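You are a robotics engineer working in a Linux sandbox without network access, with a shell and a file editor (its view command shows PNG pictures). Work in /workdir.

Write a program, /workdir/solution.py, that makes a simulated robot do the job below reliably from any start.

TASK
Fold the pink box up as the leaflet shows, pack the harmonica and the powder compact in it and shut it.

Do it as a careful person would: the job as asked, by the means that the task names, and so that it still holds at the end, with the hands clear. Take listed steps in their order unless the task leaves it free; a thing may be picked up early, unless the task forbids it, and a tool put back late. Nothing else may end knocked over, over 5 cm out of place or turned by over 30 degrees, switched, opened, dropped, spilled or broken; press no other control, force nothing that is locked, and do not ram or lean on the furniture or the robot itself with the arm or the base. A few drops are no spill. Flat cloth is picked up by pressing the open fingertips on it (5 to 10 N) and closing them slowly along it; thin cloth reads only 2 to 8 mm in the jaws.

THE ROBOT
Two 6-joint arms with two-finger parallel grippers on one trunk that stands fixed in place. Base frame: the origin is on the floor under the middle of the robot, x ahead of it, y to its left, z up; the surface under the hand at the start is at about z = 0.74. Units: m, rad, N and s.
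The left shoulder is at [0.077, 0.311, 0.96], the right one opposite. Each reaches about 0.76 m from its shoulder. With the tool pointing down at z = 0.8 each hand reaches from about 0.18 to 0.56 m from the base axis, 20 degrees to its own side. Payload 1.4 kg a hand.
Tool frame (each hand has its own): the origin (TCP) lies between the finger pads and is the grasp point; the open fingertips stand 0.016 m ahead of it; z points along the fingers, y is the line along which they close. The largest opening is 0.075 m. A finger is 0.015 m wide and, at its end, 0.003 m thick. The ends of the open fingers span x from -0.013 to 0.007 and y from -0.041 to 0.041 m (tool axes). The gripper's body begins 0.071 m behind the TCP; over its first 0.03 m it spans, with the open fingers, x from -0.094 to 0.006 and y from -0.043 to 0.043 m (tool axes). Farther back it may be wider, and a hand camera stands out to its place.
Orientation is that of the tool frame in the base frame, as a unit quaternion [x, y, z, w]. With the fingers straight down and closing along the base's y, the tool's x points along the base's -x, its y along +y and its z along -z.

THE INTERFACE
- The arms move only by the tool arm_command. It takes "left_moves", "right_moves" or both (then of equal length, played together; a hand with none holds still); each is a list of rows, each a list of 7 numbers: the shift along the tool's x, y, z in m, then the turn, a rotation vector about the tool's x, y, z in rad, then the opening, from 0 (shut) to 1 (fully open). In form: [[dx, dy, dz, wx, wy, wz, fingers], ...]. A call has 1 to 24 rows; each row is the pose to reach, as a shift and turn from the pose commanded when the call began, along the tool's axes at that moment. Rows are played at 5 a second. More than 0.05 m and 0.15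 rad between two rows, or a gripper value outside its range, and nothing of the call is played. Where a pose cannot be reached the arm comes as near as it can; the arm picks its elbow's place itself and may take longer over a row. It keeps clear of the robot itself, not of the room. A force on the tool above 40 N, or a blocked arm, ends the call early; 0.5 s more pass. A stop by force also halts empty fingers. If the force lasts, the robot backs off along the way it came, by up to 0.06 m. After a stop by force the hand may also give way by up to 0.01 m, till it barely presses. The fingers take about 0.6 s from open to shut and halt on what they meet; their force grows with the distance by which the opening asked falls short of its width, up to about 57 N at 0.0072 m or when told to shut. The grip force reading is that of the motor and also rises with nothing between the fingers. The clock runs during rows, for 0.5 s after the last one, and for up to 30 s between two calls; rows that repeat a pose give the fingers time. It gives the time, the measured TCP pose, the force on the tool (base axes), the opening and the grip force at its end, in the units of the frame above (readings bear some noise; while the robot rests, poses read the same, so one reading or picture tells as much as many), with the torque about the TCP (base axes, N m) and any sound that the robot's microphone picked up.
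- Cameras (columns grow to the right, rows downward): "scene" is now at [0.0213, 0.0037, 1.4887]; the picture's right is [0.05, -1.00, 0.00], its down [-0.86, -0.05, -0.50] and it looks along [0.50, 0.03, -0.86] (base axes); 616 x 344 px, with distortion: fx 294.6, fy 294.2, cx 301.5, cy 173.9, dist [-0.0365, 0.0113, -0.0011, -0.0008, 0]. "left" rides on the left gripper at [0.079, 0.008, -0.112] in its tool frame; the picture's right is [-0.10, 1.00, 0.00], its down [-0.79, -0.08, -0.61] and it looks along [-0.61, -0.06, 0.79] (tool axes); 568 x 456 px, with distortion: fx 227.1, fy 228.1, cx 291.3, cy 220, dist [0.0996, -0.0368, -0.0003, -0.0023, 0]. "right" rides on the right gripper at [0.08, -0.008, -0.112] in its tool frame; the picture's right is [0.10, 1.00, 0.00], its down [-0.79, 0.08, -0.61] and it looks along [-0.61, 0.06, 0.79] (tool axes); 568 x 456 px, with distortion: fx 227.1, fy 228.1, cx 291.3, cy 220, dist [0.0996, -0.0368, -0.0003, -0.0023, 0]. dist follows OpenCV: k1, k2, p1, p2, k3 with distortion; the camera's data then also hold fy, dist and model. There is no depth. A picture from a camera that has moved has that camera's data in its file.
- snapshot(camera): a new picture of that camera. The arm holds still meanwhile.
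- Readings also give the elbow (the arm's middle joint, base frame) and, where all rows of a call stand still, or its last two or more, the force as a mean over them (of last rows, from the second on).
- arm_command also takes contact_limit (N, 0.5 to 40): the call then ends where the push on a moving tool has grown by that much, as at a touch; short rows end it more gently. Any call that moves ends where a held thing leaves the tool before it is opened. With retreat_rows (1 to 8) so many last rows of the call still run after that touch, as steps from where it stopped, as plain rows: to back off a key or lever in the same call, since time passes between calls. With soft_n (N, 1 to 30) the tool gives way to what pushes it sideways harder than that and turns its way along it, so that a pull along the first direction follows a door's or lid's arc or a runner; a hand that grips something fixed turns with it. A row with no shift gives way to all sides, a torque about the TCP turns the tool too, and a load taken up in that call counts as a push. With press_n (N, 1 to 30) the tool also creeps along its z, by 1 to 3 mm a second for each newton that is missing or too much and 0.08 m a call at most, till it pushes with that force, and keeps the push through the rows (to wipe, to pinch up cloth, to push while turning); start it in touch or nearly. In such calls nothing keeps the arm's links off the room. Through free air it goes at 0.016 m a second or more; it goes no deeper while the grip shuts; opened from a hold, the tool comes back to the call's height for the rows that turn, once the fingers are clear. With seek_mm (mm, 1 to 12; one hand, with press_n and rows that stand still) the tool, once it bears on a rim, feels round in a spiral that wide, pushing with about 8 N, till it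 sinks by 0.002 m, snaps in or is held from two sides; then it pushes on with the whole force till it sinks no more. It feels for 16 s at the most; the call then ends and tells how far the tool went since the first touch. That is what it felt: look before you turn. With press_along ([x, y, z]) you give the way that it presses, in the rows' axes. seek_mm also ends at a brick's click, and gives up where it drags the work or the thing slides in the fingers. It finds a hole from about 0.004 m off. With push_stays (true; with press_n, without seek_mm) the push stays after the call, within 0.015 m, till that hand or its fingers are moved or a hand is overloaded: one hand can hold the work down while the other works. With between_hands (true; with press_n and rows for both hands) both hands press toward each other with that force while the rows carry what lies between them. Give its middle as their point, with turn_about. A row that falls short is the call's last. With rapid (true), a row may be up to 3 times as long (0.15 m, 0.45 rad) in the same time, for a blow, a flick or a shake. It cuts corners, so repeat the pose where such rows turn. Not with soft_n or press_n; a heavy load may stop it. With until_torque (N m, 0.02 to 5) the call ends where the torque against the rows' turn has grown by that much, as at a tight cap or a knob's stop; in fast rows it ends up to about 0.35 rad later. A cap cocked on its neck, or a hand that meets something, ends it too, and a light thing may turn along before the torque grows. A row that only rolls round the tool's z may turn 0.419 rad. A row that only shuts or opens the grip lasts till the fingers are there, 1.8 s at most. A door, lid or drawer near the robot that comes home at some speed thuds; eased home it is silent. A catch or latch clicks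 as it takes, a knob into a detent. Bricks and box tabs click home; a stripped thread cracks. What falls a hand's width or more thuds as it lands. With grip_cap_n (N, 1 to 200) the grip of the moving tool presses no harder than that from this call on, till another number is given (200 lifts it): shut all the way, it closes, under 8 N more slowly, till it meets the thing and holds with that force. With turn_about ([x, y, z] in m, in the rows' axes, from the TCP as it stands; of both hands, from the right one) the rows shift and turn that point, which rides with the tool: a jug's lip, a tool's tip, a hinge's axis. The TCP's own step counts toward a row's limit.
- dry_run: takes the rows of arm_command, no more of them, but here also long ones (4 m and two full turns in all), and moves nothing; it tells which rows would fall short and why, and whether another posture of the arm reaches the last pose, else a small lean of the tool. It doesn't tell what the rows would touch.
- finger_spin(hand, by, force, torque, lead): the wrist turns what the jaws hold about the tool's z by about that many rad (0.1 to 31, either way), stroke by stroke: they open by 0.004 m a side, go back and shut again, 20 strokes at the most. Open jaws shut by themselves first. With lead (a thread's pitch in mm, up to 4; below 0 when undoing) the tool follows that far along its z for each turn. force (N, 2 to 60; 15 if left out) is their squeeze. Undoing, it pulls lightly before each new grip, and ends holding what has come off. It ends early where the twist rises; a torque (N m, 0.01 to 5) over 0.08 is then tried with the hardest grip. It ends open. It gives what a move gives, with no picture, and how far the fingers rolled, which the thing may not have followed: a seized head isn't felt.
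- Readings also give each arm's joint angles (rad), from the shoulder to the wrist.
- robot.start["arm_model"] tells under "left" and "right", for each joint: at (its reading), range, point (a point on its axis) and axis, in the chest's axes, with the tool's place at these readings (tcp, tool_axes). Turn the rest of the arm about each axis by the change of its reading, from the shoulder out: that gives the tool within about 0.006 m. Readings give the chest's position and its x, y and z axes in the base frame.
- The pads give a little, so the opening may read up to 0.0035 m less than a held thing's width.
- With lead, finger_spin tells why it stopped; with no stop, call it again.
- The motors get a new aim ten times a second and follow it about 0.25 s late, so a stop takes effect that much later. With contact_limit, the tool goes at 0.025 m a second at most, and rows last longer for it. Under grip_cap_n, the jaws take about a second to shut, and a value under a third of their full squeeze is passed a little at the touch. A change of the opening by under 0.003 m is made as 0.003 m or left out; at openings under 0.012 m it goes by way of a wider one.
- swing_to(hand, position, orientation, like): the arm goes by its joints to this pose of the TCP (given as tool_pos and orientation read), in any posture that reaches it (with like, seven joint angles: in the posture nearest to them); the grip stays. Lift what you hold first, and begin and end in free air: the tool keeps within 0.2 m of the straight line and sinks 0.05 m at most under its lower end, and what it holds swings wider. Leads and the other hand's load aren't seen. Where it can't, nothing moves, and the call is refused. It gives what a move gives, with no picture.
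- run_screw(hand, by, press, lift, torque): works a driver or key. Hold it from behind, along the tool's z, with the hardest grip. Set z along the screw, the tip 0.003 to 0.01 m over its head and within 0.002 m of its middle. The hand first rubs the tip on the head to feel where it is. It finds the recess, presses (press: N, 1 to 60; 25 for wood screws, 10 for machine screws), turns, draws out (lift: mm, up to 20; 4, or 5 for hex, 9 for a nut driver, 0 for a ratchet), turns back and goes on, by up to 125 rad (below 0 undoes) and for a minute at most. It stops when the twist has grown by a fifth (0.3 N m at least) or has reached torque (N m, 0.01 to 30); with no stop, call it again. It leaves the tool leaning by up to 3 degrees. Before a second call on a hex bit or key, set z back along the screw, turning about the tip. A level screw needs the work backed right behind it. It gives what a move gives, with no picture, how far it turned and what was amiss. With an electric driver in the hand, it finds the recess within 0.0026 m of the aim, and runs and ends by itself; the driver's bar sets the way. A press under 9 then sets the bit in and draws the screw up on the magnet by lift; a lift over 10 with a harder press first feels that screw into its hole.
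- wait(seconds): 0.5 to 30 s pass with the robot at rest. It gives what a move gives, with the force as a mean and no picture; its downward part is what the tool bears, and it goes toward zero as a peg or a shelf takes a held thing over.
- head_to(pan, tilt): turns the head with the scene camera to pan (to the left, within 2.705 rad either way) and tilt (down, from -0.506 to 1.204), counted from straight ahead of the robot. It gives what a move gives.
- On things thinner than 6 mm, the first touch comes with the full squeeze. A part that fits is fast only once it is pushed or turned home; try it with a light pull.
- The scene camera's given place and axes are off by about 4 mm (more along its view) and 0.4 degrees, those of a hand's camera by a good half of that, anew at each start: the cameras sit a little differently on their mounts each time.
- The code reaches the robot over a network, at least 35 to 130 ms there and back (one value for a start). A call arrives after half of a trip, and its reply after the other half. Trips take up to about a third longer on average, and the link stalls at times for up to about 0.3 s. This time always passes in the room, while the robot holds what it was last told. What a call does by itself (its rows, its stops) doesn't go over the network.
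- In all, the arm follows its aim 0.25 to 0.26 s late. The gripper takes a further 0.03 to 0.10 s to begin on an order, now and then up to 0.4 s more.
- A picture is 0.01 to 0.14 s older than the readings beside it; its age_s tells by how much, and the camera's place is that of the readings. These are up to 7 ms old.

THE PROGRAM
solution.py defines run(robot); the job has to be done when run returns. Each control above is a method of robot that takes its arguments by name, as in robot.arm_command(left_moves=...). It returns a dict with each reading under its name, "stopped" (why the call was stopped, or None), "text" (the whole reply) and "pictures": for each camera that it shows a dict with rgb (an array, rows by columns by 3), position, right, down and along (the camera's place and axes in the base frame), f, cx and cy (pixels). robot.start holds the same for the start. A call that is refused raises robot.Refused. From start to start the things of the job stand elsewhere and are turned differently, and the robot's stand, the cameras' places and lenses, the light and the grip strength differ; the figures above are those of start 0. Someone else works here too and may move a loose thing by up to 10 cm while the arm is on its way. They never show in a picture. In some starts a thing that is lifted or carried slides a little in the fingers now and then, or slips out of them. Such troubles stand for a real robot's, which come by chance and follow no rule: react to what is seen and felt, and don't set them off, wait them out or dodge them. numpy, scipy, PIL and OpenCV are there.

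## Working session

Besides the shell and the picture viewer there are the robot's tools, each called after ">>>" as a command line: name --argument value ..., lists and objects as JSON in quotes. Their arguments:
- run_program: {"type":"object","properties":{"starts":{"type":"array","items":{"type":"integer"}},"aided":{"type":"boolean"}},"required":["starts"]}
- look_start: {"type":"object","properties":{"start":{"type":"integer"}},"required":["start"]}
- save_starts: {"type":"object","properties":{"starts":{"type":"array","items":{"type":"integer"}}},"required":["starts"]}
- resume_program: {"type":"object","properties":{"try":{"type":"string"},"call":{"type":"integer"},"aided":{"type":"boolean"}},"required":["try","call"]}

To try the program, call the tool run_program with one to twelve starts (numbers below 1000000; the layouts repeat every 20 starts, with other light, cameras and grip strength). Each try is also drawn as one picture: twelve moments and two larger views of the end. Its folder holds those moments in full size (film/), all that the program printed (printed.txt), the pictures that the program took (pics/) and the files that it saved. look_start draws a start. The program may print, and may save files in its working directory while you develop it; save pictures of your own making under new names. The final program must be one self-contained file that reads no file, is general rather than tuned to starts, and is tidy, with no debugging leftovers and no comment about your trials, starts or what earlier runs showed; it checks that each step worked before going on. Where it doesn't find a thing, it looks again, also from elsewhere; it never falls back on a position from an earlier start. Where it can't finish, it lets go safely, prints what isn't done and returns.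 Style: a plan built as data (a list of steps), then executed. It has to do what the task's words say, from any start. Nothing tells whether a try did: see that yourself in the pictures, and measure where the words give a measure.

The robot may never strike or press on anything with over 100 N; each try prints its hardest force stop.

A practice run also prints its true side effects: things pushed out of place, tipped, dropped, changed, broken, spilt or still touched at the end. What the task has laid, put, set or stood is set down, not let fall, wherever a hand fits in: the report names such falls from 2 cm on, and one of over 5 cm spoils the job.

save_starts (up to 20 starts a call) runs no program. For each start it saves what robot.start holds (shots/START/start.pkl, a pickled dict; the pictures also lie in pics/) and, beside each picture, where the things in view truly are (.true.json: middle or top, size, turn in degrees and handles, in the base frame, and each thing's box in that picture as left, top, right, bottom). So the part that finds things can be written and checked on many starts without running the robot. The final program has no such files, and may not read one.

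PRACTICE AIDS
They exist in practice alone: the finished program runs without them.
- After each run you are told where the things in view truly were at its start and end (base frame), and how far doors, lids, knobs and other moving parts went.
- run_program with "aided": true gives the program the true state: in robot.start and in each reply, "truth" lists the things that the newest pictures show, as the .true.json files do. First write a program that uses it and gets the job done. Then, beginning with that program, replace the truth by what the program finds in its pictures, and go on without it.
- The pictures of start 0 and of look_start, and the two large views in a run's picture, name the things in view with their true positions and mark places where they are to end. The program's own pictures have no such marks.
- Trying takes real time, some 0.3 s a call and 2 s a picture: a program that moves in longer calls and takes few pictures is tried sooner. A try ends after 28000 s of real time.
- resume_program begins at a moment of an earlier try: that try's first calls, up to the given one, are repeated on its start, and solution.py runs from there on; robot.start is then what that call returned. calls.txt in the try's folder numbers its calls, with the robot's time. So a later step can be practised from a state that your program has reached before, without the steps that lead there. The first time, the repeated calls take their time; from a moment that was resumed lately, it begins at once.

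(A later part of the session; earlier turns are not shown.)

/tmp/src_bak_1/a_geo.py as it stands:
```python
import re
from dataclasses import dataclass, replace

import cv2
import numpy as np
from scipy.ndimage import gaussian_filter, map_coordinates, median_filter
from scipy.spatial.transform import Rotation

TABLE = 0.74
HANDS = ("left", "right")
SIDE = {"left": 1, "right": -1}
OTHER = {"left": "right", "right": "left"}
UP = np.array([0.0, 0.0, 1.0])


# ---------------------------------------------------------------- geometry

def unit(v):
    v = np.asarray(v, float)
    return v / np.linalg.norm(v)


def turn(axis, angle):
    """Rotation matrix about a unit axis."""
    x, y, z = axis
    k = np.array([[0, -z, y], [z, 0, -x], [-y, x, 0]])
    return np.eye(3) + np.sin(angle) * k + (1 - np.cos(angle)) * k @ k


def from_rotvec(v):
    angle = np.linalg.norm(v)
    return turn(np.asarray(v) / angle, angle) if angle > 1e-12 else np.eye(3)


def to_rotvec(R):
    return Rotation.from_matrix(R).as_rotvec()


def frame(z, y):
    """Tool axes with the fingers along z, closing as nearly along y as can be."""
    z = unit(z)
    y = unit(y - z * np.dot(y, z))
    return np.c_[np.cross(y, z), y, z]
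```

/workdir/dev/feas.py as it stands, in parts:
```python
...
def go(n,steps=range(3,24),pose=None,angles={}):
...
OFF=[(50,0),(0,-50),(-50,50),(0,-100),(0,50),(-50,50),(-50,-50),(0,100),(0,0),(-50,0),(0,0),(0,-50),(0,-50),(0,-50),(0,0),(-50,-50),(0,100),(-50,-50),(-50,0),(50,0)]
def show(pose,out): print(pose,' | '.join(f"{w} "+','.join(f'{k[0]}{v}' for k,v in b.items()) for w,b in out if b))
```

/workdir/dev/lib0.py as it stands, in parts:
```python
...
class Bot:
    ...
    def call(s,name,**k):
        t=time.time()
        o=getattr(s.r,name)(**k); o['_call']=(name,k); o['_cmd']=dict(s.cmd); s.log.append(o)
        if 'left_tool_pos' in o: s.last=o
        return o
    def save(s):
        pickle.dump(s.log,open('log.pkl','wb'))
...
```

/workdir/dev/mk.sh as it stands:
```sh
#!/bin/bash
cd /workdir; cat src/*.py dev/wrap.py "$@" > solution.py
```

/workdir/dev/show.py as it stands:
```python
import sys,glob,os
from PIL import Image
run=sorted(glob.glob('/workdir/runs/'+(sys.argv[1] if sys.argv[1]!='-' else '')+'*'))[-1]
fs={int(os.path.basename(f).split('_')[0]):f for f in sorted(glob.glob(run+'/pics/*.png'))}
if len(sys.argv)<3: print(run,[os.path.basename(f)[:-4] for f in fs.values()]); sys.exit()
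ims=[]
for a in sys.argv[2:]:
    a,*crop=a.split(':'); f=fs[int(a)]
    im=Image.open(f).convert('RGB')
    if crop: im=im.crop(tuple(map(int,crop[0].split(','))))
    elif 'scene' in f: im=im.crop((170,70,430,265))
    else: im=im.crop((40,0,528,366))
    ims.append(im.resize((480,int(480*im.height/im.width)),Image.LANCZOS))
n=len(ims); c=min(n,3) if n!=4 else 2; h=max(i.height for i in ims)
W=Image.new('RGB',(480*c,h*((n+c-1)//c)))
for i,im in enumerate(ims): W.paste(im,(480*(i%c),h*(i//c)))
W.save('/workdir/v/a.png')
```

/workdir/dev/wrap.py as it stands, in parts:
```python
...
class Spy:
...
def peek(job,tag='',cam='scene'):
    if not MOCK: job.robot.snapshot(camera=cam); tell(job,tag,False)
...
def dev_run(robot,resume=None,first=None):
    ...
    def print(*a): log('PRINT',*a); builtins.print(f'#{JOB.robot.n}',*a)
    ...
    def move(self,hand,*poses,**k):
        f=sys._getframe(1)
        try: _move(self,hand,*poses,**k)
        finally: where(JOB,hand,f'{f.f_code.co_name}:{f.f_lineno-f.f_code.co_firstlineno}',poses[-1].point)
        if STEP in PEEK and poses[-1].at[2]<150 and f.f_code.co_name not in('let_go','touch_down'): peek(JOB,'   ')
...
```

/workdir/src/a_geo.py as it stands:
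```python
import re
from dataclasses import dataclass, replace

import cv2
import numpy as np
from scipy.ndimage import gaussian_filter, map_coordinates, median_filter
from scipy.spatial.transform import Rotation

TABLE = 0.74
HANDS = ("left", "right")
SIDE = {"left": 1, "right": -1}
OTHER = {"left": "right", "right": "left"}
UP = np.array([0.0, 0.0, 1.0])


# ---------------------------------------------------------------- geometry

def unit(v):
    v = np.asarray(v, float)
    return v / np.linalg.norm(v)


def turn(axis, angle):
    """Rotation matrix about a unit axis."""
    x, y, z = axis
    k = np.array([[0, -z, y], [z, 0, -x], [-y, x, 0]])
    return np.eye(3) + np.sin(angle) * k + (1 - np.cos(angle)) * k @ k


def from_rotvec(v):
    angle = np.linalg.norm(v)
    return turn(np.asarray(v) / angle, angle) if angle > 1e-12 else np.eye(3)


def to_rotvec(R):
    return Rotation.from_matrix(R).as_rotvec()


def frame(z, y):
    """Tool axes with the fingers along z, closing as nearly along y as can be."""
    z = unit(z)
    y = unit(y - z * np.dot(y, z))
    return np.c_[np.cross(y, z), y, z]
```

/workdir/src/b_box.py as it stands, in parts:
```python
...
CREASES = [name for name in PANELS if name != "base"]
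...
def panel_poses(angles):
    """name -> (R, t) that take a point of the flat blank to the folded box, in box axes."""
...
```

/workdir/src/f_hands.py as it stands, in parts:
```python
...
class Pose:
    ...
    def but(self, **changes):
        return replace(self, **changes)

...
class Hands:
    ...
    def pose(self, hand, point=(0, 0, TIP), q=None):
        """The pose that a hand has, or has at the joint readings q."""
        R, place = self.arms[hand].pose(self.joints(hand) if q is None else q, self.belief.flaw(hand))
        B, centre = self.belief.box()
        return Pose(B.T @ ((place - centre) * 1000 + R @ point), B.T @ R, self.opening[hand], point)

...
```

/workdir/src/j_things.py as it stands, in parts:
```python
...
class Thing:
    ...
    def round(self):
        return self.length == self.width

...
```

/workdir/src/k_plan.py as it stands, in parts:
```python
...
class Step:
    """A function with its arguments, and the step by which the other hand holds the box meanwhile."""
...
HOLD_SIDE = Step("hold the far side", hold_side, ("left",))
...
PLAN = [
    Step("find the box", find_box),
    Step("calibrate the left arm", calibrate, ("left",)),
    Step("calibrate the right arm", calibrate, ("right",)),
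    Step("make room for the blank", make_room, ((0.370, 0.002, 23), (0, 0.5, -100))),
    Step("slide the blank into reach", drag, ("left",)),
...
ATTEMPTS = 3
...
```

>>> run_program --starts '[8,0,3]' --aided true

```text
start 8: the program ran to its end; ended at 400 s after 221 calls; force stops 0; side effects: none; picture: runs/074_start8/film.png
truly, at the start (base frame, m): pink box middle [0.368, -0.034, 0.741], turned 27.0 degrees; harmonica middle [0.581, 0.255, 0.749], turned -178.0 degrees; pink box inside top [0.367, -0.032, 0.743], turned 27.0 degrees; powder compact middle [0.563, -0.15, 0.748], turned -111.0 degrees; cedar ring middle [0.335, 0.505, 0.79], turned -81.0 degrees; folded orange t-shirt middle [0.336, 0.51, 0.771], turned -89.0 degrees; folded red t-shirt middle [0.335, 0.502, 0.75], turned -91.0 degrees; cedar block middle [0.295, -0.435, 0.779], turned -73.0 degrees; brush middle [0.37, -0.435, 0.784], turned -88.0 degrees; folded grey shorts middle [0.336, -0.432, 0.763], turned -89.0 degrees; folded black shorts middle [0.323, -0.442, 0.747], turned -91.0 degrees; blue shorts middle [0.571, 0.48, 0.775], its own corners (two of the hem, then the upper outer ends) [[0.522, 0.496, 0.745], [0.564, 0.38, 0.745], [0.605, 0.429, 0.745], [0.602, 0.473, 0.745]], the middle of its top edge [0.665, 0.509, 0.749], 26% lying open; tub middle [0.567, 0.48, 0.777], turned -90.0 degrees; pink box lid flap middle [0.231, 0.237, 0.741], turned to 0.0 degrees (shut 90.0, open 0.0); green t-shirt middle [0.57, -0.401, 0.776], its own corners (two of the hem, then the upper outer ends) [[0.491, -0.405, 0.745], [0.563, -0.397, 0.745], [0.619, -0.499, 0.745], [0.515, -0.324, 0.745]], the middle of its top edge [0.654, -0.424, 0.749], 21% lying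 open; pink box left front ear middle [0.315, -0.175, 0.741], turned to -0.0 degrees (shut 90.0, open 0.0)
truly, at the end (base frame, m): pink box middle [0.363, 0.004, 0.742], turned 26.0 degrees; harmonica middle [0.581, 0.255, 0.749], turned -178.0 degrees; pink box inside top [0.362, 0.005, 0.743], turned 26.0 degrees; powder compact middle [0.563, -0.15, 0.748], turned -111.0 degrees; cedar block middle [0.295, -0.435, 0.779], turned -73.0 degrees; brush middle [0.37, -0.435, 0.784], turned -88.0 degrees; folded grey shorts middle [0.336, -0.432, 0.763], turned -89.0 degrees; cedar ring middle [0.335, 0.505, 0.79], turned -81.0 degrees; folded black shorts middle [0.323, -0.442, 0.747], turned -91.0 degrees; folded orange t-shirt middle [0.336, 0.51, 0.771], turned -89.0 degrees; pink box lid flap middle [0.231, 0.277, 0.742], turned to 0.1 degrees (shut 90.0, open 0.0); folded red t-shirt middle [0.335, 0.502, 0.75], turned -91.0 degrees; pink box right lid wing middle [0.36, 0.237, 0.742], turned to 0.2 degrees (shut 90.0, open 0.0); pink box lid middle [0.272, 0.19, 0.741], turned to 0.0 degrees (shut 90.0, open 0.0); pink box right back ear middle [0.402, 0.135, 0.77], turned to -17.9 degrees (shut 90.0, open 0.0); pink box left front ear middle [0.34, -0.091, 0.778], turned to 86.0 degrees (shut 90.0, open 0.0)
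truly, parts that move: pink box lid flap turns from 90 (shut) to 0 (open) degrees: 0 at the start, 0 to 0.1 on the way, 0.1 at the end; pink box left front ear turns from 90 (shut) to 0 (open) degrees: -0 at the start, -36 to 162.2 on the way, 86 at the end; pink box inner wall turns from 90 (shut) to 0 (open) degrees: -0 at the start, -0.6 to 15.3 on the way, -0 at the end; pink box wall top turns from 90 (shut) to 0 (open) degrees: -0 at the start, -0 to 14.2 on the way, 1.1 at the end; pink box right lid wing turns from 90 (shut) to 0 (open) degrees: 0 at the start, 0 to 0.3 on the way, 0.2 at the end; pink box lid turns from 90 (shut) to 0 (open) degrees: -0 at the start, -0.4 to 2 on the way, 0 at the end; pink box back wall turns from 90 (shut) to 0 (open) degrees: -0 at the start, -1.8 to 0.3 on the way, -0 at the end; pink box right back ear turns from 90 (shut) to 0 (open) degrees: 0 at the start, -37.6 to 0.2 on the way, -17.9 at the end
#78 Trouble while trying to fold the far side up: the left arm was stopped: a pose is out of reach
#178 Trouble while trying to fold the near back ear in: the back ear- slipped from the finger
#196 Trouble while trying to fold the near back ear in: the back ear- slipped from the finger
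#214 Trouble while trying to fold the near back ear in: the back ear- slipped from the finger
#214 GAVE UP 10

start 0: the program ran to its end; ended at 524 s after 309 calls; force stops 0; side effects: none; picture: runs/074_start0/film.png
truly, at the start (base frame, m): pink box middle [0.389, -0.023, 0.741], turned 36.0 degrees; harmonica middle [0.61, 0.224, 0.749], turned -73.0 degrees; pink box inside top [0.388, -0.022, 0.743], turned 36.0 degrees; powder compact middle [0.628, -0.155, 0.748], turned -79.0 degrees; cedar ring middle [0.385, 0.505, 0.79], turned -81.0 degrees; folded orange t-shirt middle [0.386, 0.51, 0.771], turned -89.0 degrees; pink box left side middle [0.299, -0.089, 0.741], turned to 0.0 degrees (shut 90.0, open 0.0); folded red t-shirt middle [0.385, 0.502, 0.75], turned -91.0 degrees; pink box left front ear middle [0.36, -0.171, 0.741], turned to -0.0 degrees (shut 90.0, open 0.0); pink box left back ear middle [0.239, -0.006, 0.741], turned to 0.0 degrees (shut 90.0, open 0.0); pink box front wall middle [0.452, -0.109, 0.741], turned to -0.0 degrees (shut 90.0, open 0.0); pink box wall top middle [0.471, -0.135, 0.741], turned to -0.0 degrees (shut 90.0, open 0.0); pink box inner wall middle [0.49, -0.162, 0.741], turned to -0.0 degrees (shut 90.0, open 0.0); pink box back wall middle [0.327, 0.063, 0.741], turned to -0.0 degrees (shut 90.0, open 0.0); pink box lid flap middle [0.21, 0.222, 0.741], turned to 0.0 degrees (shut 90.0, open 0.0); pink box right side middle [0.479, 0.043, 0.741], turned to -0.0 degrees (shut 90.0, open 0.0)
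truly, at the end (base frame, m): pink box middle [0.37, 0.031, 0.741], turned 20.0 degrees; harmonica middle [0.61, 0.224, 0.749], turned -73.0 degrees; pink box inside top [0.369, 0.033, 0.743], turned 20.0 degrees; powder compact middle [0.628, -0.155, 0.748], turned -79.0 degrees; cedar block middle [0.345, -0.435, 0.779], turned -73.0 degrees; brush middle [0.42, -0.435, 0.784], turned -88.0 degrees; folded grey shorts middle [0.386, -0.432, 0.763], turned -89.0 degrees; pink box lid flap middle [0.268, 0.317, 0.742], turned to 0.2 degrees (shut 90.0, open 0.0); folded black shorts middle [0.373, -0.442, 0.747], turned -91.0 degrees; cedar ring middle [0.385, 0.505, 0.79], turned -81.0 degrees; folded orange t-shirt middle [0.386, 0.51, 0.771], turned -89.0 degrees; pink box lid middle [0.3, 0.226, 0.741], turned to -0.0 degrees (shut 90.0, open 0.0); pink box right lid wing middle [0.392, 0.263, 0.742], turned to 0.2 degrees (shut 90.0, open 0.0); folded red t-shirt middle [0.385, 0.502, 0.75], turned -91.0 degrees; pink box left lid wing middle [0.205, 0.196, 0.742], turned to 0.1 degrees (shut 90.0, open 0.0); pink box back wall middle [0.334, 0.131, 0.742], turned to 0.0 degrees (shut 90.0, open 0.0)
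truly, parts that move: pink box left side turns from 90 (shut) to 0 (open) degrees: 0 at the start, 0 to 151 on the way, 89 at the end; pink box left front ear turns from 90 (shut) to 0 (open) degrees: -0 at the start, -34.2 to 162.1 on the way, 89.6 at the end; pink box left back ear turns from 90 (shut) to 0 (open) degrees: 0 at the start, -34.5 to 172 on the way, 91.1 at the end; pink box front wall turns from 90 (shut) to 0 (open) degrees: -0 at the start, -0.2 to 90.5 on the way, 89.7 at the end; pink box wall top turns from 90 (shut) to 0 (open) degrees: -0 at the start, -0 to 98.5 on the way, 70 at the end; pink box inner wall turns from 90 (shut) to 0 (open) degrees: -0 at the start, -0 to 109.6 on the way, 106.7 at the end; pink box back wall turns from 90 (shut) to 0 (open) degrees: -0 at the start, -1.3 to 0.2 on the way, 0 at the end; pink box lid flap turns from 90 (shut) to 0 (open) degrees: 0 at the start, 0 to 0.2 on the way, 0.2 at the end
#70 Trouble while trying to slide the blank into reach: the box does not slide to where it can be worked on
#267 Trouble while trying to press the tabs home: the tabs do not click home
#287 Trouble while trying to press the tabs home: the tabs do not click home
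#307 Trouble while trying to press the tabs home: the tabs do not click home
#307 GAVE UP 14

start 3: the program ran to its end; ended at 210 s after 122 calls; force stops 0; side effects: none; picture: runs/074_start3/film.png
truly, at the start (base frame, m): pink box middle [0.347, -0.032, 0.741], turned -8.0 degrees; harmonica middle [0.588, 0.159, 0.749], turned -125.0 degrees; pink box inside top [0.347, -0.031, 0.743], turned -8.0 degrees; powder compact middle [0.582, -0.267, 0.748], turned -119.0 degrees; cedar block middle [0.295, -0.535, 0.779], turned -73.0 degrees; cedar ring middle [0.335, 0.405, 0.79], turned -81.0 degrees; brush middle [0.37, -0.535, 0.784], turned -88.0 degrees; folded grey shorts middle [0.336, -0.532, 0.763], turned -89.0 degrees; folded orange t-shirt middle [0.336, 0.41, 0.771], turned -89.0 degrees; folded black shorts middle [0.323, -0.542, 0.747], turned -91.0 degrees; folded red t-shirt middle [0.335, 0.402, 0.75], turned -91.0 degrees; pink box lid flap middle [0.389, 0.268, 0.741], turned to 0.0 degrees (shut 90.0, open 0.0); green t-shirt middle [0.57, -0.501, 0.776], its own corners (two of the hem, then the upper outer ends) [[0.491, -0.505, 0.745], [0.563, -0.497, 0.745], [0.619, -0.599, 0.745], [0.515, -0.424, 0.745]], the middle of its top edge [0.654, -0.524, 0.749], 21% lying open; white tray middle [0.567, -0.51, 0.765], turned -90.0 degrees; pink box left lid wing middle [0.278, 0.19, 0.741], turned to 0.0 degrees (shut 90.0, open 0.0); blue shorts middle [0.571, 0.38, 0.775], its own corners (two of the hem, then the upper outer ends) [[0.522, 0.396, 0.745], [0.564, 0.28, 0.745], [0.605, 0.328, 0.745], [0.602, 0.373, 0.745]], the middle of its top edge [0.665, 0.409, 0.749], 26% lying open
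truly, at the end (base frame, m): pink box middle [0.363, -0.028, 0.742], turned 28.0 degrees; harmonica middle [0.588, 0.159, 0.749], turned -125.0 degrees; pink box inside top [0.363, -0.027, 0.743], turned 28.0 degrees; powder compact middle [0.582, -0.267, 0.748], turned -119.0 degrees; cedar ring middle [0.335, 0.405, 0.79], turned -81.0 degrees; folded orange t-shirt middle [0.336, 0.41, 0.771], turned -89.0 degrees; folded red t-shirt middle [0.335, 0.402, 0.75], turned -91.0 degrees; cedar block middle [0.295, -0.535, 0.779], turned -73.0 degrees; brush middle [0.37, -0.535, 0.784], turned -88.0 degrees; folded grey shorts middle [0.336, -0.532, 0.763], turned -89.0 degrees; pink box lid flap middle [0.222, 0.24, 0.741], turned to 0.0 degrees (shut 90.0, open 0.0); pink box right lid wing middle [0.354, 0.204, 0.742], turned to 0.1 degrees (shut 90.0, open 0.0); folded black shorts middle [0.323, -0.542, 0.747], turned -91.0 degrees; pink box left front ear middle [0.313, -0.171, 0.742], turned to -0.0 degrees (shut 90.0, open 0.0); pink box lid middle [0.267, 0.155, 0.741], turned to 0.0 degrees (shut 90.0, open 0.0); pink box inner wall middle [0.443, -0.18, 0.742], turned to 0.0 degrees (shut 90.0, open 0.0)
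truly, parts that move: pink box lid flap turns from 90 (shut) to 0 (open) degrees: 0 at the start, 0 to 0 on the way, 0 at the end; pink box left lid wing turns from 90 (shut) to 0 (open) degrees: 0 at the start, 0 to 0.4 on the way, 0.4 at the end; pink box inner wall turns from 90 (shut) to 0 (open) degrees: -0 at the start, -0 to -0 on the way, 0 at the end; pink box wall top turns from 90 (shut) to 0 (open) degrees: -0 at the start, -0 to 0.7 on the way, 0.7 at the end; pink box front wall turns from 90 (shut) to 0 (open) degrees: -0 at the start, -0.1 to -0 on the way, -0 at the end; pink box lid turns from 90 (shut) to 0 (open) degrees: 0 at the start, 0 to 0 on the way, 0 at the end; pink box back wall turns from 90 (shut) to 0 (open) degrees: -0 at the start, -0 to -0 on the way, -0 at the end; pink box left back ear turns from 90 (shut) to 0 (open) degrees: 0 at the start, 0 to 0.2 on the way, 0.2 at the end
#74 Trouble while trying to slide the blank into reach: the box does not slide to where it can be worked on
#99 Trouble while trying to fold the near side up: the left arm was stopped: a pose is out of reach
#108 Trouble while trying to fold the near side up: the left arm was stopped: a pose is out of reach
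#117 Trouble while trying to fold the near side up: the left arm was stopped: a pose is out of reach
#117 GAVE UP 5
```

```bash
cd /workdir; ls runs/074_start3 | head -20; sed -n '1,200p' runs/074_start3/log.txt | cut -c1-150 | grep -v "touch_down\|let_go" | head -90
```

```text
calls.txt
film
film.png
log.txt
looks.pkl
pics
printed.txt
solution.py
state_0.pkl
state_18.pkl
state_32.pkl
state_35.pkl
state_4.pkl
state_95.pkl
== 0 find the box @0 t=0.0
#4 s(545, 596) box(347,-32,-8) err[-4.2  2.3 -0.2] harm[588. 159. 749.]y-125 powd[ 582. -267.  748.]y-119
== 1 calibrate the left arm @4 t=4.4
#6 l(343, 422) box(347,-32,-8) err[-1.3  0.  -0.3]
#8 l(180, 268) box(347,-32,-8) err[-1.1  0.4 -0.3]
#10 l(167, 264) box(347,-32,-8) err[-0.6  0.8 -0.3]
#12 l(210, 315) box(347,-32,-8) err[ 0.4 -0.2 -0.3]
#14 l(142, 185) box(347,-32,-8) err[ 0.3 -0.1 -0.3]
#16 l(283, 387) box(347,-32,-8) err[ 0.  -0.1 -0.3]
#18 s(529, 579) box(347,-32,-8) err[-0.7 -1.1 -0.3]
== 2 calibrate the right arm @18 t=26.2
#20 r(220, 454) box(347,-32,-8) err[-0.6 -0.4 -0.3]
#22 r(129, 308) box(347,-32,-8) err[-1.3 -0.5 -0.3]
#24 r(212, 327) box(347,-32,-8) err[-1.9 -0.9 -0.4]
#26 r(244, 374) box(347,-32,-8) err[-2.2 -1.1 -0.4]
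#28 r(107, 166) box(347,-32,-8) err[-2.  -1.2 -0.4]
#30 r(126, 286) box(347,-32,-8) err[-2.1 -1.2 -0.4]
#32 s(538, 590) box(347,-32,-8) err[-2.7 -1.6 -0.4]
== 3 make room for the blank @32 t=47.7
    middle_of_table -66
    seek [586.5 157.   53.3]
    free_spot None
    seek [ 577.5 -269.     0. ]
    free_spot None
== 4 slide the blank into reach @35 t=47.7
#37 l(216, 404) box(347,-32,-8) err[-3.1 -2.6 -0.7]
#40 drag:12 l at [-42  80   4] off [ -1 -10   1] F [ 7 -1  8] gap 75.0 g0
#41 drag:14 l at [-42  81  74] off [ 0  2 -1] F [ 0  0 -3] gap 75.0 g0
#42 l(14, 402) REJECTED box(329,-38,3) err[41.   7.  26.6]
#44 s(498, 627) box(329,-38,3) err[-2.3 -1.6  0.1]
#46 l(197, 405) box(329,-38,3) err[-2.2 -2.2 -0.2]
#49 drag:12 l at [-3 83  4] off [  1 -18   1] F [ 2  1 10] gap 75.0 g0
#50 drag:14 l at [-2 85 72] off [ 0  2 -2] F [ 0  1 -2] gap 75.0 g0
#51 l(19, 406) REJECTED box(335,-46,8) err[35.  15.  21.6]
#53 s(500, 614) box(335,-46,8) err[-2.8 -2.  -0.2]
#55 l(207, 405) box(335,-46,8) err[-2.9 -2.9 -0.5]
#58 drag:12 l at [ -4 132   4] off [-4 22  1] F [ 0 -3 10] gap 75.0 g0
#59 drag:14 l at [ -3 134  74] off [1 2 0] F [-1  1 -2] gap 75.0 g0
#60 l(159, 423) box(343,-31,13) err[-0.3 -0.6  0.1]
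#62 l(218, 408) box(343,-31,13) err[-2.3 -3.3 -0.4]
#65 drag:12 l at [-3 81  4] off [  0 -15   1] F [ 0  4 11] gap 75.0 g0
#66 drag:14 l at [-2 82 74] off [2 2 0] F [ 0  1 -2] gap 75.0 g0
#67 l(226, 408) box(354,-44,19) err[-0.4 -2.5 -0.6]
#69 l(205, 403) box(354,-44,19) err[-0.6 -1.8 -0.7]
#72 drag:12 l at [ -2 128   4] off [-2 15  1] F [ 1 -4  8] gap 75.0 g0
#73 drag:14 l at [ -2 129  73] off [ 1  1 -1] F [ 0 -1 -2] gap 75.0 g0
#74 l(163, 420) box(354,-32,22) err[ 1.   0.4 -0.3]
PRINT Trouble while trying to slide the blank into reach: the box does not slide to where it can be worked on
#78 s(495, 611) box(354,-32,22) err[ 0.6 -0.6 -0.3]
#80 l(211, 409) box(354,-32,22) err[ 0.9 -1.7 -0.5]
#83 drag:12 l at [ 1 87  4] off [  1 -14   1] F [-2  6 10] gap 75.0 g0
#84 drag:14 l at [ 1 88 72] off [ 0  1 -1] F [ 0  1 -2] gap 75.0 g0
#85 l(234, 410) box(367,-42,26) err[ 0.4 -1.4 -0.4]
#87 l(210, 403) box(367,-42,26) err[ 0.5 -1.1 -0.5]
#90 drag:12 l at [  1 126   4] off [ 0 10  1] F [ 0 -6  8] gap 75.0 g0
#91 drag:14 l at [  1 126  74] off [0 0 0] F [ 1 -3 -2] gap 75.0 g0
#92 l(192, 418) box(364,-28,28) err[ 0.7 -1.  -0.8]
== 5 fold the near side up @95 t=150.9
  #99 ! left hand out of reach, approached as far as the arm can: row 12 (row 12: the arm would meet the other arm; short by 0.013 m and 0.035 rad)
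PRINT Trouble while trying to fold the near side up: the left arm was stopped: a pose is out of reach
#104 s(480, 603) box(364,-28,28) err[ 0.8 -0.8 -0.5]
  #108 ! left hand out of reach, approached as far as the arm can: row 12 (row 12: the arm would meet the other arm; short by 0.014 m and 0.035 rad)
PRINT Trouble while trying to fold the near side up: the left arm was stopped: a pose is out of reach
#113 s(482, 617) box(363,-28,28) err[ 1.9 -0.9 -0.5]
  #117 ! left hand out of reach, approached as far as the arm can: row 12 (row 12: the arm would meet the other arm; short by 0.014 m and 0.035 rad)
PRINT Trouble while trying to fold the near side up: the left arm was stopped: a pose is out of reach
PRINT GAVE UP 5
#122 final box(363,-28,28)
```

```bash
cd /workdir; grep -v "touch_down\|let_go" runs/074_start8/log.txt | cut -c1-170 | sed -n '/== 4/,/PRINT.*slipped/p'
```

```text
== 4 slide the blank into reach @35 t=46.5
#37 l(224, 406) box(368,-34,27) err[-2.1 -3.8 -0.6]
#40 drag:12 l at [ 44 160   3] off [3 7 0] F [-1 -5  7] gap 75.0 g0
#41 drag:14 l at [ 44 162  74] off [0 2 1] F [-1  1 -2] gap 75.0 g0
#42 l(218, 417) box(371,17,23) err[-1.6 -2.  -0.7]
== 5 fold the near side up @42 t=59.2
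#50 fold_lying:3 l at [-71  41  48] off [-1  1  0] F [ 0 -1  3] gap 75.0 g0
#51 l(174, 295) box(371,17,23) err[-2.  -3.9 -0.4]
#54 pry_up:9 l at [-73  42   2] off [-3  2 -1] F [ 1  1 26] gap 66.2 g16
#55 pry_up:10 l at [-73  42   1] off [ 0  2 -2] F [-2  3 27] gap 61.8 g9
#56 pry_up:12 l at [-80  42   5] off [-7  2  2] F [-1  1 13] gap 74.4 g0
#57 pry_up:13 l at [-69  40  14] off [ 1  0 -1] F [ 3 -6 -2] gap 75.0 g0
#60 pry_up:9 l at [-73  41   2] off [-3  1 -1] F [ 1 -1 27] gap 67.8 g16
#61 pry_up:10 l at [-78  41   0] off [-5  1 -3] F [ 2 -2 28] gap 55.2 g17
#62 pry_up:12 l at [-86  40   5] off [-13   0   2] F [ 0 -3 13] gap 74.3 g0
#63 pry_up:13 l at [-69  40  14] off [ 1  0 -1] F [ 2 -3  0] gap 75.0 g0
#64 pry_up:16 l at [-68  41  49] off [2 1 1] F [ 1  0 -1] gap 75.0 g0
#65 l(112, 243) box(370,16,23) err[-3.4 -3.4 -0.2] s-=14/18
#69 pinch_up:5 l at [-40  41  48] off [3 1 2] F [-1  2  7] gap 2.0 g45
#70 press_flat:5 l at [-40  41  31] off [10  1 -3] F [ 0 -6 17] gap 2.6 g48
#71 press_flat:5 l at [-38  41  28] off [ 8  1 -4] F [-7  3 17] gap 15.4 g7
#72 press_flat:5 l at [-37  41  25] off [ 6  1 -2] F [-2 -2 22] gap 25.0 g6
#73 press_flat:5 l at [-36  41  23] off [4 1 2] F [-2 -2 24] gap 28.6 g3
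#74 press_flat:6 l at [-97  40  44] off [ 1  0 -1] F [ 0 -4 -1] gap 28.0 g0
#75 press_flat:7 l at [-68  40 100] off [1 0 0] F [ 0 -4 -1] gap 75.0 g0
#76 l(152, 269) box(371,17,23) err[-3.  -4.3 -0.6] fe-=-17/-16 s-=87/87 be-=-17/-17
#77 fold_lying:11 l at [-109   39  138] off [2 0 0] F [ 0  2 -2] gap 75.0 g0
== 6 fold the far side up @77 t=120.9
  #78 ! left hand out of reach, approached as far as the arm can: row 1 (row 1: the arm would meet the other arm; short by 0.027 m and 0.035 rad)
PRINT Trouble while trying to fold the far side up: the left arm was stopped: a pose is out of reach
#83 s(327, 485) box(371,17,23) err[-1.2 -2.7 -0.6]
#88 fold_lying:3 l at [71 43 55] off [ 1 -2  7] F [-1  0  2] gap 75.0 g0
#89 l(262, 347) box(371,17,23) err[-2.2 -3.9 -0.9]
#92 pry_up:9 l at [73 45  1] off [ 3  0 -2] F [-3  3 23] gap 65.4 g16
#93 pry_up:10 l at [71 44  1] off [-2 -1 -2] F [ 4  0 23] gap 61.2 g10
#94 pry_up:12 l at [82 43  5] off [ 9 -2  2] F [1 2 8] gap 74.5 g0
#95 pry_up:13 l at [71 44 19] off [ 1 -1  4] F [-4  4  1] gap 75.0 g0
#98 pry_up:9 l at [73 44  1] off [ 3 -1 -2] F [-2  2 24] gap 67.2 g16
#99 pry_up:10 l at [71 43  0] off [-2 -2 -3] F [ 2 -1 22] gap 61.8 g9
#100 pry_up:12 l at [81 42  5] off [ 8 -3  2] F [ 2 -1  9] gap 74.2 g0
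#101 pry_up:13 l at [70 44 17] off [ 0 -1  2] F [-6  7  1] gap 74.6 g0
#102 pry_up:16 l at [70 46 50] off [0 1 2] F [-6  8  0] gap 74.6 g0
#103 l(136, 259) box(372,18,22) err[-1.5 -2.  -0.2] s+=12/16
#107 pinch_up:5 l at [36 45 52] off [-7  0  6] F [-5  2 12] gap 1.9 g58
#108 press_flat:5 l at [34 44 33] off [-16  -1  -2] F [-1  0 22] gap 2.3 g57
#109 press_flat:5 l at [36 44 27] off [-11  -1  -5] F [ 2  0 18] gap 15.4 g6
#110 press_flat:5 l at [35 44 25] off [-8 -1 -1] F [ 2  0 21] gap 24.4 g6
#111 press_flat:5 l at [33 45 21] off [-7  0  0] F [ 2  0 26] gap 27.8 g2
#112 press_flat:6 l at [99 45 47] off [2 0 2] F [-4  4  0] gap 27.4 g0
#113 press_flat:7 l at [ 71  43 101] off [ 1 -2  1] F [ 1 -1  0] gap 75.0 g0
#114 l(173, 256) box(370,16,23) err[-1.4 -1.6 -0.5] fe+=-18/-18 s+=88/87 be+=-18/-18
#115 fold_lying:11 l at [116  42 142] off [ 2 -1  3] F [-6  6 -3] gap 75.0 g0
== 7 lift the inner wall's edge @115 t=188.0
#121 lift_edge:3 r at [ -21 -129   48] off [-1  1  0] F [0 0 2] gap 74.8 g0
#122 r(174, 274) box(370,16,23) err[-0.6  1.4 -0.4]
#125 pry_up:9 r at [ -21 -134    0] off [-1 -4 -3] F [ 2  1 25] gap 68.3 g14
#126 pry_up:10 r at [ -21 -133    1] off [-1  0 -2] F [-2  0 28] gap 63.4 g9
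#127 pry_up:12 r at [ -21 -141    5] off [-1 -9  2] F [-2 -1 12] gap 74.4 g0
#128 pry_up:13 r at [ -20 -130   14] off [ 0 -1 -1] F [ 7  2 -2] gap 74.9 g0
#131 pry_up:9 r at [ -21 -133    1] off [-1 -4 -2] F [ 2  0 25] gap 69.4 g16
#132 pry_up:10 r at [ -20 -133    1] off [ 0 -1 -2] F [-3 -1 27] gap 64.4 g8
#133 pry_up:12 r at [ -20 -140    5] off [ 0 -7  2] F [ 1 -1 13] gap 74.4 g0
#134 pry_up:13 r at [ -20 -131   13] off [ 0 -1 -2] F [ 3  0 -2] gap 75.0 g0
#135 pry_up:16 r at [ -21 -132   46] off [-1 -1 -2] F [ 0  0 -1] gap 75.0 g0
#136 r(158, 260) box(370,15,23) err[-0.4 -3.  -0.9] inner=-0/18
#137 lift_edge:8 r at [ -20 -169   95] off [-2 -1  1] F [ 6  1 -2] gap 75.0 g0
== 8 fold the far front ear in @137 t=222.6
#146 fold_ear:12 r at [  83 -109   72] off [ -5   1 -11] F [11  0  0] gap 45.0 g0
#147 r(98, 381) REJECTED box(370,15,23) err[-0.4 -3.  -0.9] inner=-0/18
#148 s(222, 467) box(370,15,23) err[-1.6 -2.8 -0.8] inner=-0/18
#149 fold_ear:14 r at [  88 -109   43] off [-1  1  0] F [1 0 0] gap 45.0 g0
#150 fold_ear:15 r at [  86 -110   40] off [ 3  1 -3] F [1 0 0] gap 2.2 g57
#152 fold_ear:16 r at [ 70 -37  42] off [-2  0 -1] F [-4 -3  0] gap 2.2 g57
#153 fold_ear:19 r at [ 43 -77 126] off [-1 -1 -2] F [ 4  0 -2] gap 45.1 g0
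#154 r(132, 188) box(368,15,22) err[ 3.9  3.2 -0.7] fe+=85/86 inner=-0/18
== 9 fold the near front ear in @154 t=256.5
#156 fold_ear:12 r at [ -87 -111   83] off [ 0 -1  0] F [-2  0  3] gap 45.1 g0
#157 r(82, 179) box(368,15,22) err[-0.  -2.3 -0.4] inner=-0/18
#158 fold_ear:14 r at [ -88 -109   43] off [-1  1  0] F [1 1 2] gap 45.1 g0
#159 fold_ear:15 r at [ -85 -110   42] off [-2  0 -1] F [-2  1  1] gap 2.0 g56
#161 fold_ear:16 r at [-73 -37  45] off [-1  0  1] F [ 4  1 -1] gap 2.0 g57
#162 fold_ear:19 r at [-44 -76 128] off [ 0 -1  0] F [ 0  0 -3] gap 45.4 g0
#163 r(162, 318) box(367,15,22) err[ 0.5  0.3 -0.9] fe-=86/86 inner=-0/18
== 10 fold the near back ear in @163 t=276.4
#172 flatten_ear:11 l at [-112  119   85] off [1 0 4] F [ 1 -1  2] gap 0.0 g40
#173 l(112, 249) box(367,15,22) err[-2.4 -6.  -0.2] inner=-0/18
#174 flatten_ear:13 l at [-49  88  47] off [ 8 39 11] F [ 1 13 10] gap 29.5 g1
#175 flatten_ear:16 l at [-76  89  47] off [ 4 42 11] F [1 6 9] gap 0.0 g43
#176 flatten_ear:18 l at [-39  36  41] off [3 1 5] F [1 0 2] gap 59.8 g0
#177 flatten_ear:20 l at [-29  33  39] off [ 3 -2  3] F [-4  2  0] gap 44.0 g1
#178 flatten_ear:21 l at [-39  36 110] off [3 1 4] F [ 0 -1 -1] gap 65.9 g0
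PRINT Trouble while trying to fold the near back ear in: the back ear- slipped from the finger
```

```bash
cd /workdir; grep -v "touch_down\|let_go" runs/074_start0/log.txt | cut -c1-170 | sed -n '/== 10/,/PRINT.*tabs/p'; python3 - <<'EOF'
import sys; sys.path.insert(0,'dev')
import json,glob
for n in range(20):
    T=json.load(open(glob.glob(f'shots/{n}/pics/*scene*.true.json')[0])); T=T if isinstance(T,list) else T.get('things',T)
    t=[t for t in T if t['name']=='pink box'][0]; print(n,[round(c*1000) for c in t['centre'][:2]],round(t['yaw']),end='; ')
EOF
```

```text
== 10 fold the near back ear in @183 t=292.3
#192 flatten_ear:11 l at [-116  120   82] off [-2  1  1] F [ 0 -1  2] gap 0.0 g40
#193 l(102, 248) box(371,32,20) err[-2.6 -4.5 -0. ] inner=4/17
#194 flatten_ear:13 l at [-55  44  37] off [ 2 -5  1] F [-1  5  1] gap 29.1 g0
#195 flatten_ear:16 l at [-76  44  37] off [ 4 -3  1] F [ 2 -1  0] gap 7.9 g22
#196 flatten_ear:18 l at [-42  36  34] off [ 0  1 -2] F [1 0 2] gap 60.1 g0
#197 flatten_ear:20 l at [-31  35  35] off [ 1  0 -1] F [-3  1  0] gap 44.4 g1
#198 flatten_ear:21 l at [-42  36 104] off [ 0  1 -2] F [ 0  1 -3] gap 66.5 g0
#199 l(120, 189) box(374,32,19) err[-1.7 -5.8  0.1] inner=4/17 be-=91/93
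== 11 fold the far back ear in @199 t=327.0
#201 flatten_ear:11 l at [113 120  80] off [-1  1 -1] F [-1  0  2] gap 0.0 g42
#202 l(99, 254) box(374,32,19) err[-0.9 -3.6 -0.4] inner=4/17
#203 flatten_ear:13 l at [57 46 36] off [ 0 -3  0] F [-2  4  1] gap 28.6 g0
#204 flatten_ear:16 l at [79 47 37] off [-1  0  1] F [-4  2  2] gap 7.6 g56
#205 flatten_ear:18 l at [41 37 35] off [-1  2 -1] F [-1  1  2] gap 59.5 g0
#206 flatten_ear:20 l at [33 39 32] off [ 1  4 -4] F [ 7 -2 -3] gap 43.9 g2
#207 flatten_ear:21 l at [ 40  37 104] off [-2  2 -2] F [-1  0 -1] gap 65.5 g0
#208 l(126, 254) box(372,31,20) err[ 0.6 -5.1 -1.2] inner=4/17 be+=92/93
== 12 fold the front wall up @208 t=345.7
#216 hold_side:4 l at [84 29 83] off [ 0 -1  1] F [3 0 2] gap 69.6 g0
#217 l(100, 169) box(372,31,20) err[-1.4 -6.6 -0.6]
#218 hold_side:6 l at [83 31 42] off [-1  1  0] F [1 0 1] gap 69.6 g0
#219 hold_side:7 l at [82 30 41] off [-1  0 -1] F [0 0 1] gap 1.9 g57
#220 hold_side:10 l at [80 35 38] off [-1  5 -4] F [-2  2 15] gap 1.9 g57
#222 raise_front:13 r at [ -40 -212   52] off [-2 -2  0] F [-3  1  2] gap 40.0 g0
#223 r(99, 263) box(370,31,20) err[-1.3 -6.7 -0.4] s+=90/90 inner=4/17
#226 raise_front:16 r at [ -37 -168   48] off [1 3 1] F [ 1  1 -2] gap 2.9 g14
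#227 raise_front:17 r at [-36 -86 111] off [ 2 -3  0] F [-4 -3  0] gap 2.9 g14
#228 raise_front:19 r at [ -39 -165  114] off [-1  2  1] F [ 0  1 -1] gap 35.8 g0
== 13 roll the inner wall in @228 t=386.2
#229 roll_in:3 r at [ -40 -149   55] off [-2 -1 -2] F [ 2 -2 -2] gap 49.8 g0
#230 roll_in:6 r at [ -38 -124   70] off [0 1 0] F [ 6 -4 -3] gap 49.8 g0
#231 roll_in:6 r at [ -38 -101   82] off [0 4 1] F [ 8 -4 -2] gap 49.6 g0
#232 roll_in:6 r at [-38 -80  84] off [0 2 0] F [ 4 -3 -1] gap 43.7 g0
#233 roll_in:6 r at [-38 -65  79] off [ 0  1 -2] F [-4 -4  5] gap 35.8 g0
#234 roll_in:6 r at [-39 -62  75] off [-1 -1 -1] F [ 1 -6  9] gap 30.0 g2
#235 roll_in:6 r at [-38 -56  69] off [0 1 2] F [-1 -5  9] gap 24.4 g1
#236 roll_in:6 r at [-39 -49  56] off [-1  6 -1] F [-1 -2  6] gap 22.5 g5
#237 roll_in:6 r at [-39 -47  52] off [-1  8  4] F [-4 -5 10] gap 22.5 g4
#238 roll_in:6 r at [-39 -43  47] off [-1  7 12] F [-5 -5 10] gap 25.8 g2
#239 roll_in:6 r at [-38 -40  30] off [0 7 9] F [-3 -3  8] gap 29.1 g2
#240 roll_in:6 r at [-37 -37  12] off [1 8 2] F [ 2 -1  4] gap 33.3 g2
  #241 STOP stopped in row 1 (right hand): the held thing left the tool; the commanded pose is now the measured one
#243 roll_in:8 r at [-36 -69  14] off [2 4 5] F [2 2 1] gap 8.4 g58
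== 14 press the tabs home @243 t=407.7
#251 r(54, 79) box(370,31,20) err[-7.1 -1.7 -0.5] rim=70/85 inner=109/95 front=90/90 fe-=90/86 fe+=90/86 s-=89/90
#254 seat_tabs:7 r at [-14 -74  60] off [-4 -2 -3] F [ 0  1 22] gap 0.0 g40
#255 seat_tabs:8 r at [-11 -71 135] off [-1  0  2] F [ 4  0 -2] gap 0.0 g39
#257 r(54, 78) box(370,31,20) err[-5.1 -3.4 -0.8] rim=70/85 inner=108/95
#260 seat_tabs:7 r at [ 35 -72  60] off [-5 -1 -3] F [ 0  1 22] gap 0.0 g40
#261 seat_tabs:8 r at [ 40 -70 133] off [0 1 0] F [ 2  0 -2] gap 0.0 g39
#263 r(55, 84) box(370,31,20) err[-5.8 -2.1 -0.6] rim=70/85 inner=108/95
#266 seat_tabs:7 r at [-44 -73  61] off [-4 -1 -2] F [ 0  0 22] gap 0.0 g39
#267 seat_tabs:8 r at [-36 -72 132] off [ 4 -1 -1] F [ 2  1 -2] gap 0.0 g39
PRINT Trouble while trying to press the tabs home: the tabs do not click home
0 [389, -23] 36; 1 [393, -14] 14; 2 [351, 49] 17; 3 [347, -32] -8; 4 [399, 114] 19; 5 [324, -17] 27; 6 [325, -97] 26; 7 [341, 164] 8; 8 [368, -34] 27; 9 [331, -15] 0; 10 [351, 54] 23; 11 [334, 30] -5; 12 [345, -61] 7; 13 [373, -82] 12; 14 [357, 58] 36; 15 [346, 5] 11; 16 [419, 35] -14; 17 [337, 15] 13; 18 [340, -44] 12; 19 [399, -26] 26; 
```

```bash
cd /workdir; cat > /tmp/g.py <<'EOF'
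exec(open('/workdir/src/a_geo.py').read()+open('/workdir/src/b_box.py').read())
np.set_printoptions(precision=1,suppress=True)
for f,r,i in ((89.7,70,106.7),(90,70,109),(90,85,95),(90,80,100),(90,90,90)):
    R,t=panel_poses({**dict.fromkeys(CREASES,0),'front':f,'rim':r,'inner':i})['inner']
    print(f,r,i,[(R@(40,v,w)+t)[1:] for v in(-203,-200,-142.5) for w in(0,3)])
EOF
python3 /tmp/g.py; grep -n "" runs/074_start0/calls.txt | sed -n 238,256p | cut -c1-150; python3 dev/show.py 074_start0 | tr ',' '\n' | tail -25 | tr '\n' ' '; grep -A3 "pink box" runs/073_start10/printed.txt | head -3; python3 dev/show.py 074_start8 | tr ',' '\n' | tail -18 | tr '\n' ' '
```

```text
89.7 70 106.7 [array([-64.9,   2.6]), array([-67.9,   2.5]), array([-65.1,   5.6]), array([-68.1,   5.4]), array([-68.7,  63. ]), array([-71.7,  62.8])]
90 70 109 [array([-67.4,   2.4]), array([-70.4,   2.4]), array([-67.4,   5.4]), array([-70.4,   5.4]), array([-68.4,  62.9]), array([-71.4,  62.9])]
90 85 95 [array([-68. ,   0.6]), array([-71. ,   0.6]), array([-68. ,   3.6]), array([-71. ,   3.6]), array([-68. ,  61.1]), array([-71. ,  61.1])]
90 80 100 [array([-68.1,   1.2]), array([-71.1,   1.2]), array([-68.1,   4.2]), array([-71.1,   4.2]), array([-68.1,  61.7]), array([-71.1,  61.7])]
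90 90 90 [array([-68.,  -0.]), array([-71.,  -0.]), array([-68.,   3.]), array([-71.,   3.]), array([-68. ,  60.5]), array([-71. ,  60.5])]
238:238 400.0 s arm_command
239:239 401.0 s arm_command
240:240 402.6 s arm_command
241:241 403.7 s arm_command
242:242 404.6 s arm_command
243:243 407.7 s arm_command
244:244 409.7 s arm_command
245:245 411.5 s arm_command
246:246 413.9 s arm_command
247:247 416.2 s arm_command
248:248 417.9 s arm_command
249:249 420.9 s arm_command
250:250 425.4 s arm_command
251:251 425.5 s snapshot
252:252 427.3 s arm_command
253:253 429.1 s arm_command
254:254 430.5 s arm_command
255:255 432.7 s arm_command
256:256 434.1 s arm_command
 '169_right'  '185_right'  '197_right'  '198_scene'  '205_right'  '208_right'  '215_right'  '226_left'  '233_left'  '236_left'  '243_left'  '252_left'  '259_right'  '289_right'  '296_right'  '302_right'  '309_scene'  '311_right'  '317_right'  '323_right'  '330_scene'  '332_right'  '338_right'  '344_right'  '351_scene']  '094_left'  '102_scene'  '109_left'  '125_left'  '139_left'  '148_right'  '164_right'  '176_right'  '177_scene'  '184_right'  '187_right'  '194_right'  '205_left'  '219_scene'  '225_left'  '239_scene'  '245_left'  '258_scene'] 
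```

```bash
cd /workdir; cat > dev/show.py <<'EOF'
"""show.py RUN call[:crop] ... (call numbers of snapshots); RUN:call picks from another run"""
import sys,glob,os
from PIL import Image
def pics(r):
    run=sorted(glob.glob('/workdir/runs/'+(r if r!='-' else '')+'*'))[-1]
    calls=[int(l.split()[0]) for l in open(run+'/calls.txt') if 'snapshot' in l]
    fs=[f for f in sorted(glob.glob(run+'/pics/*.png'),key=lambda f:int(os.path.basename(f).split('_')[0])) if int(os.path.basename(f).split('_')[0])>0]
    return dict(zip(calls[::-1],fs[::-1]))
if __name__=='__main__':
  if len(sys.argv)<3: print([f'{k}{os.path.basename(f).split("_")[1][0]}' for k,f in sorted(pics(sys.argv[1]).items())]); sys.exit()
  ims=[]
  for a in sys.argv[2:]:
    r,a=a.split('/') if '/' in a else (sys.argv[1],a)
    a,*crop=a.split(':'); f=pics(r)[int(a)]
    im=Image.open(f).convert('RGB')
    if crop: im=im.crop(tuple(map(int,crop[0].split(','))))
    elif 'scene' in f: im=im.crop((170,70,430,265))
    else: im=im.crop((40,0,528,366))
    ims.append(im.resize((480,int(480*im.height/im.width)),Image.LANCZOS))
  n=len(ims); c=min(n,3) if n!=4 else 2; h=max(i.height for i in ims)
  W=Image.new('RGB',(480*c,h*((n+c-1)//c)))
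  for i,im in enumerate(ims): W.paste(im,(480*(i%c),h*(i//c)))
  W.save('/workdir/v/a.png')
EOF
python3 dev/show.py 074_start0 251 257 074_start8/173 074_start8/147
```

```text
(no output)
```

View /workdir/v/a.png

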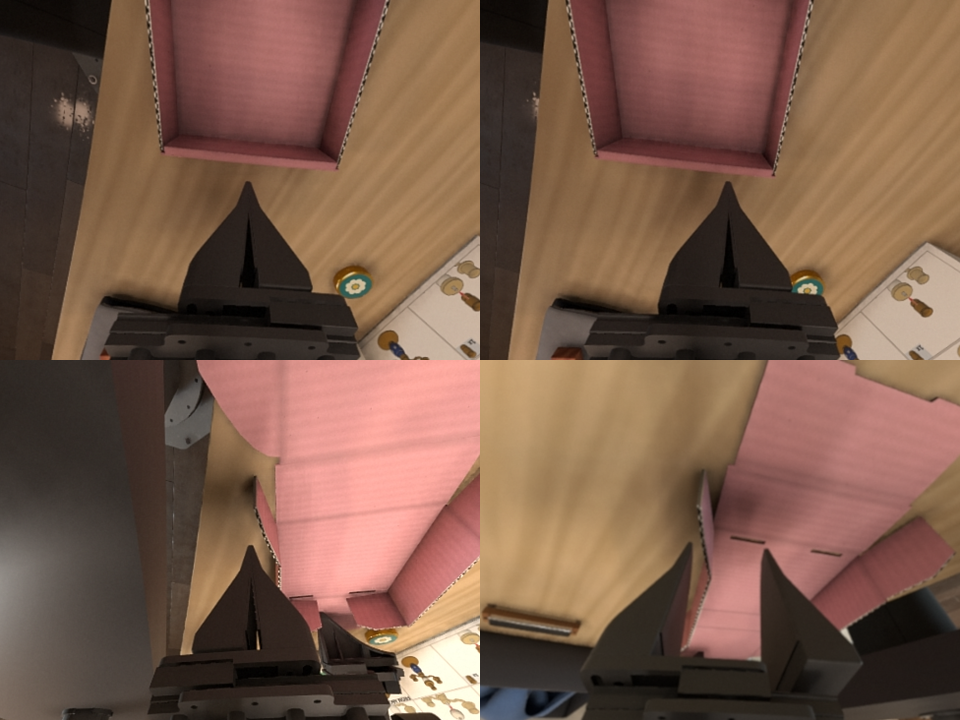

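```bash
cd /workdir; cat > /tmp/f.py <<'EOF'
import sys; sys.path.insert(0,'/workdir/dev')
from feas import *
import feas
LIM.update(arms=45,stand=20,clutter=-99,high=-99)
for n in map(int,sys.argv[1].split(',')): show((n,OFF[n]),go(n))
EOF
export OMP_NUM_THREADS=1; (python3 /tmp/f.py 3,1,8 > /tmp/o1 2>&1 &  python3 /tmp/f.py 4,7 > /tmp/o2 2>&1; wait); cat /tmp/o1 /tmp/o2; cat dev/col.py | cut -c1-220
cat > dev/x1.py <<'EOF'
def exp(job,hand):
    H=job.hands; peek(job,'begin')
    home=H.pose(hand,q=H.goal[hand]).but(gap=0)
    for cap in (14,8,4):
        H.move(hand,home,rest=4,grip_cap_n=cap); peek(job,f'cap{cap}')
    H.move(hand,home.but(gap=30),rest=2,grip_cap_n=200); peek(job,'open')
PLAN[14:14]=[Step('exp',exp,('right',),HOLD_SIDE)]
LAST=15; ATTEMPTS=1
def run(robot): dev_run(robot,('074_start0',243))
EOF
dev/mk.sh dev/x1.py
```

```text
(3, (0, -100)) 5 a21,s9 | 6 a16 | 10 s4 | 13 m-5,a32 | 14 a33 | 16 s15,m-6 | 19 a12 | 23 a16
(1, (0, -50)) 5 a25,s3 | 6 a26 | 10 s8 | 13 a28 | 14 a33 | 16 s13 | 19 a15 | 23 a16
(8, (0, 0)) 5 a27,s-1 | 6 a38 | 10 s14 | 13 a21 | 14 a33 | 16 s10 | 19 a18 | 23 a16
(4, (0, 50)) 5 a27,s-5 | 13 a14 | 14 a29 | 16 s7 | 19 a22 | 23 a16
(7, (0, 100)) 5 a30,s-7 | 9 m-12 | 13 a9 | 14 a22 | 16 s2 | 19 a23 | 23 a16
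SPH=np.array([[0, 0, -36, 7, -102, 20], [0, 0, -40, 0, -145, 28], [0, 0, -83, 30, -83, 12], [0, 0, -76, -24, -79, 16], [0, 0, -16, 40, -77, 5], [0, 0, -8, -28, -81, 15], [0, 1, -7, 0, 17, 8], [0, 1, 3, 3, -7, 6], [0, 1, 
def balls(K,q,g):
    q=np.array(q,float); F=[]
    for j,val in ((None,0),(5,0),(4,np.pi/2),(3,0)):
        if j is not None: q[j]=val
        F.append(K.fk(q))
    C=[];r=[]
    for f,fi,x,y,z,rr in SPH:
        for sg in ((1,-1) if fi else (1,)):
            p,R=F[int(f)]; C.append(p+R@np.array([x,sg*(y+fi*37.5*g),z])/1000); r.append(rr/1000)
    return np.array(C),np.array(r)
def gap_arms(a,b): return (np.linalg.norm(a[0][:,None]-b[0][None],axis=2)-a[1][:,None]-b[1][None]).min()
def gap_stand(a):
    C,r=a; dx=C[:,0]-0.163; dz=np.maximum(C[:,2]-0.863,0.70-C[:,2])
    return (np.hypot(np.maximum(dx,0),np.maximum(dz,0))+np.minimum(np.maximum(dx,dz),0)-r).min()
```

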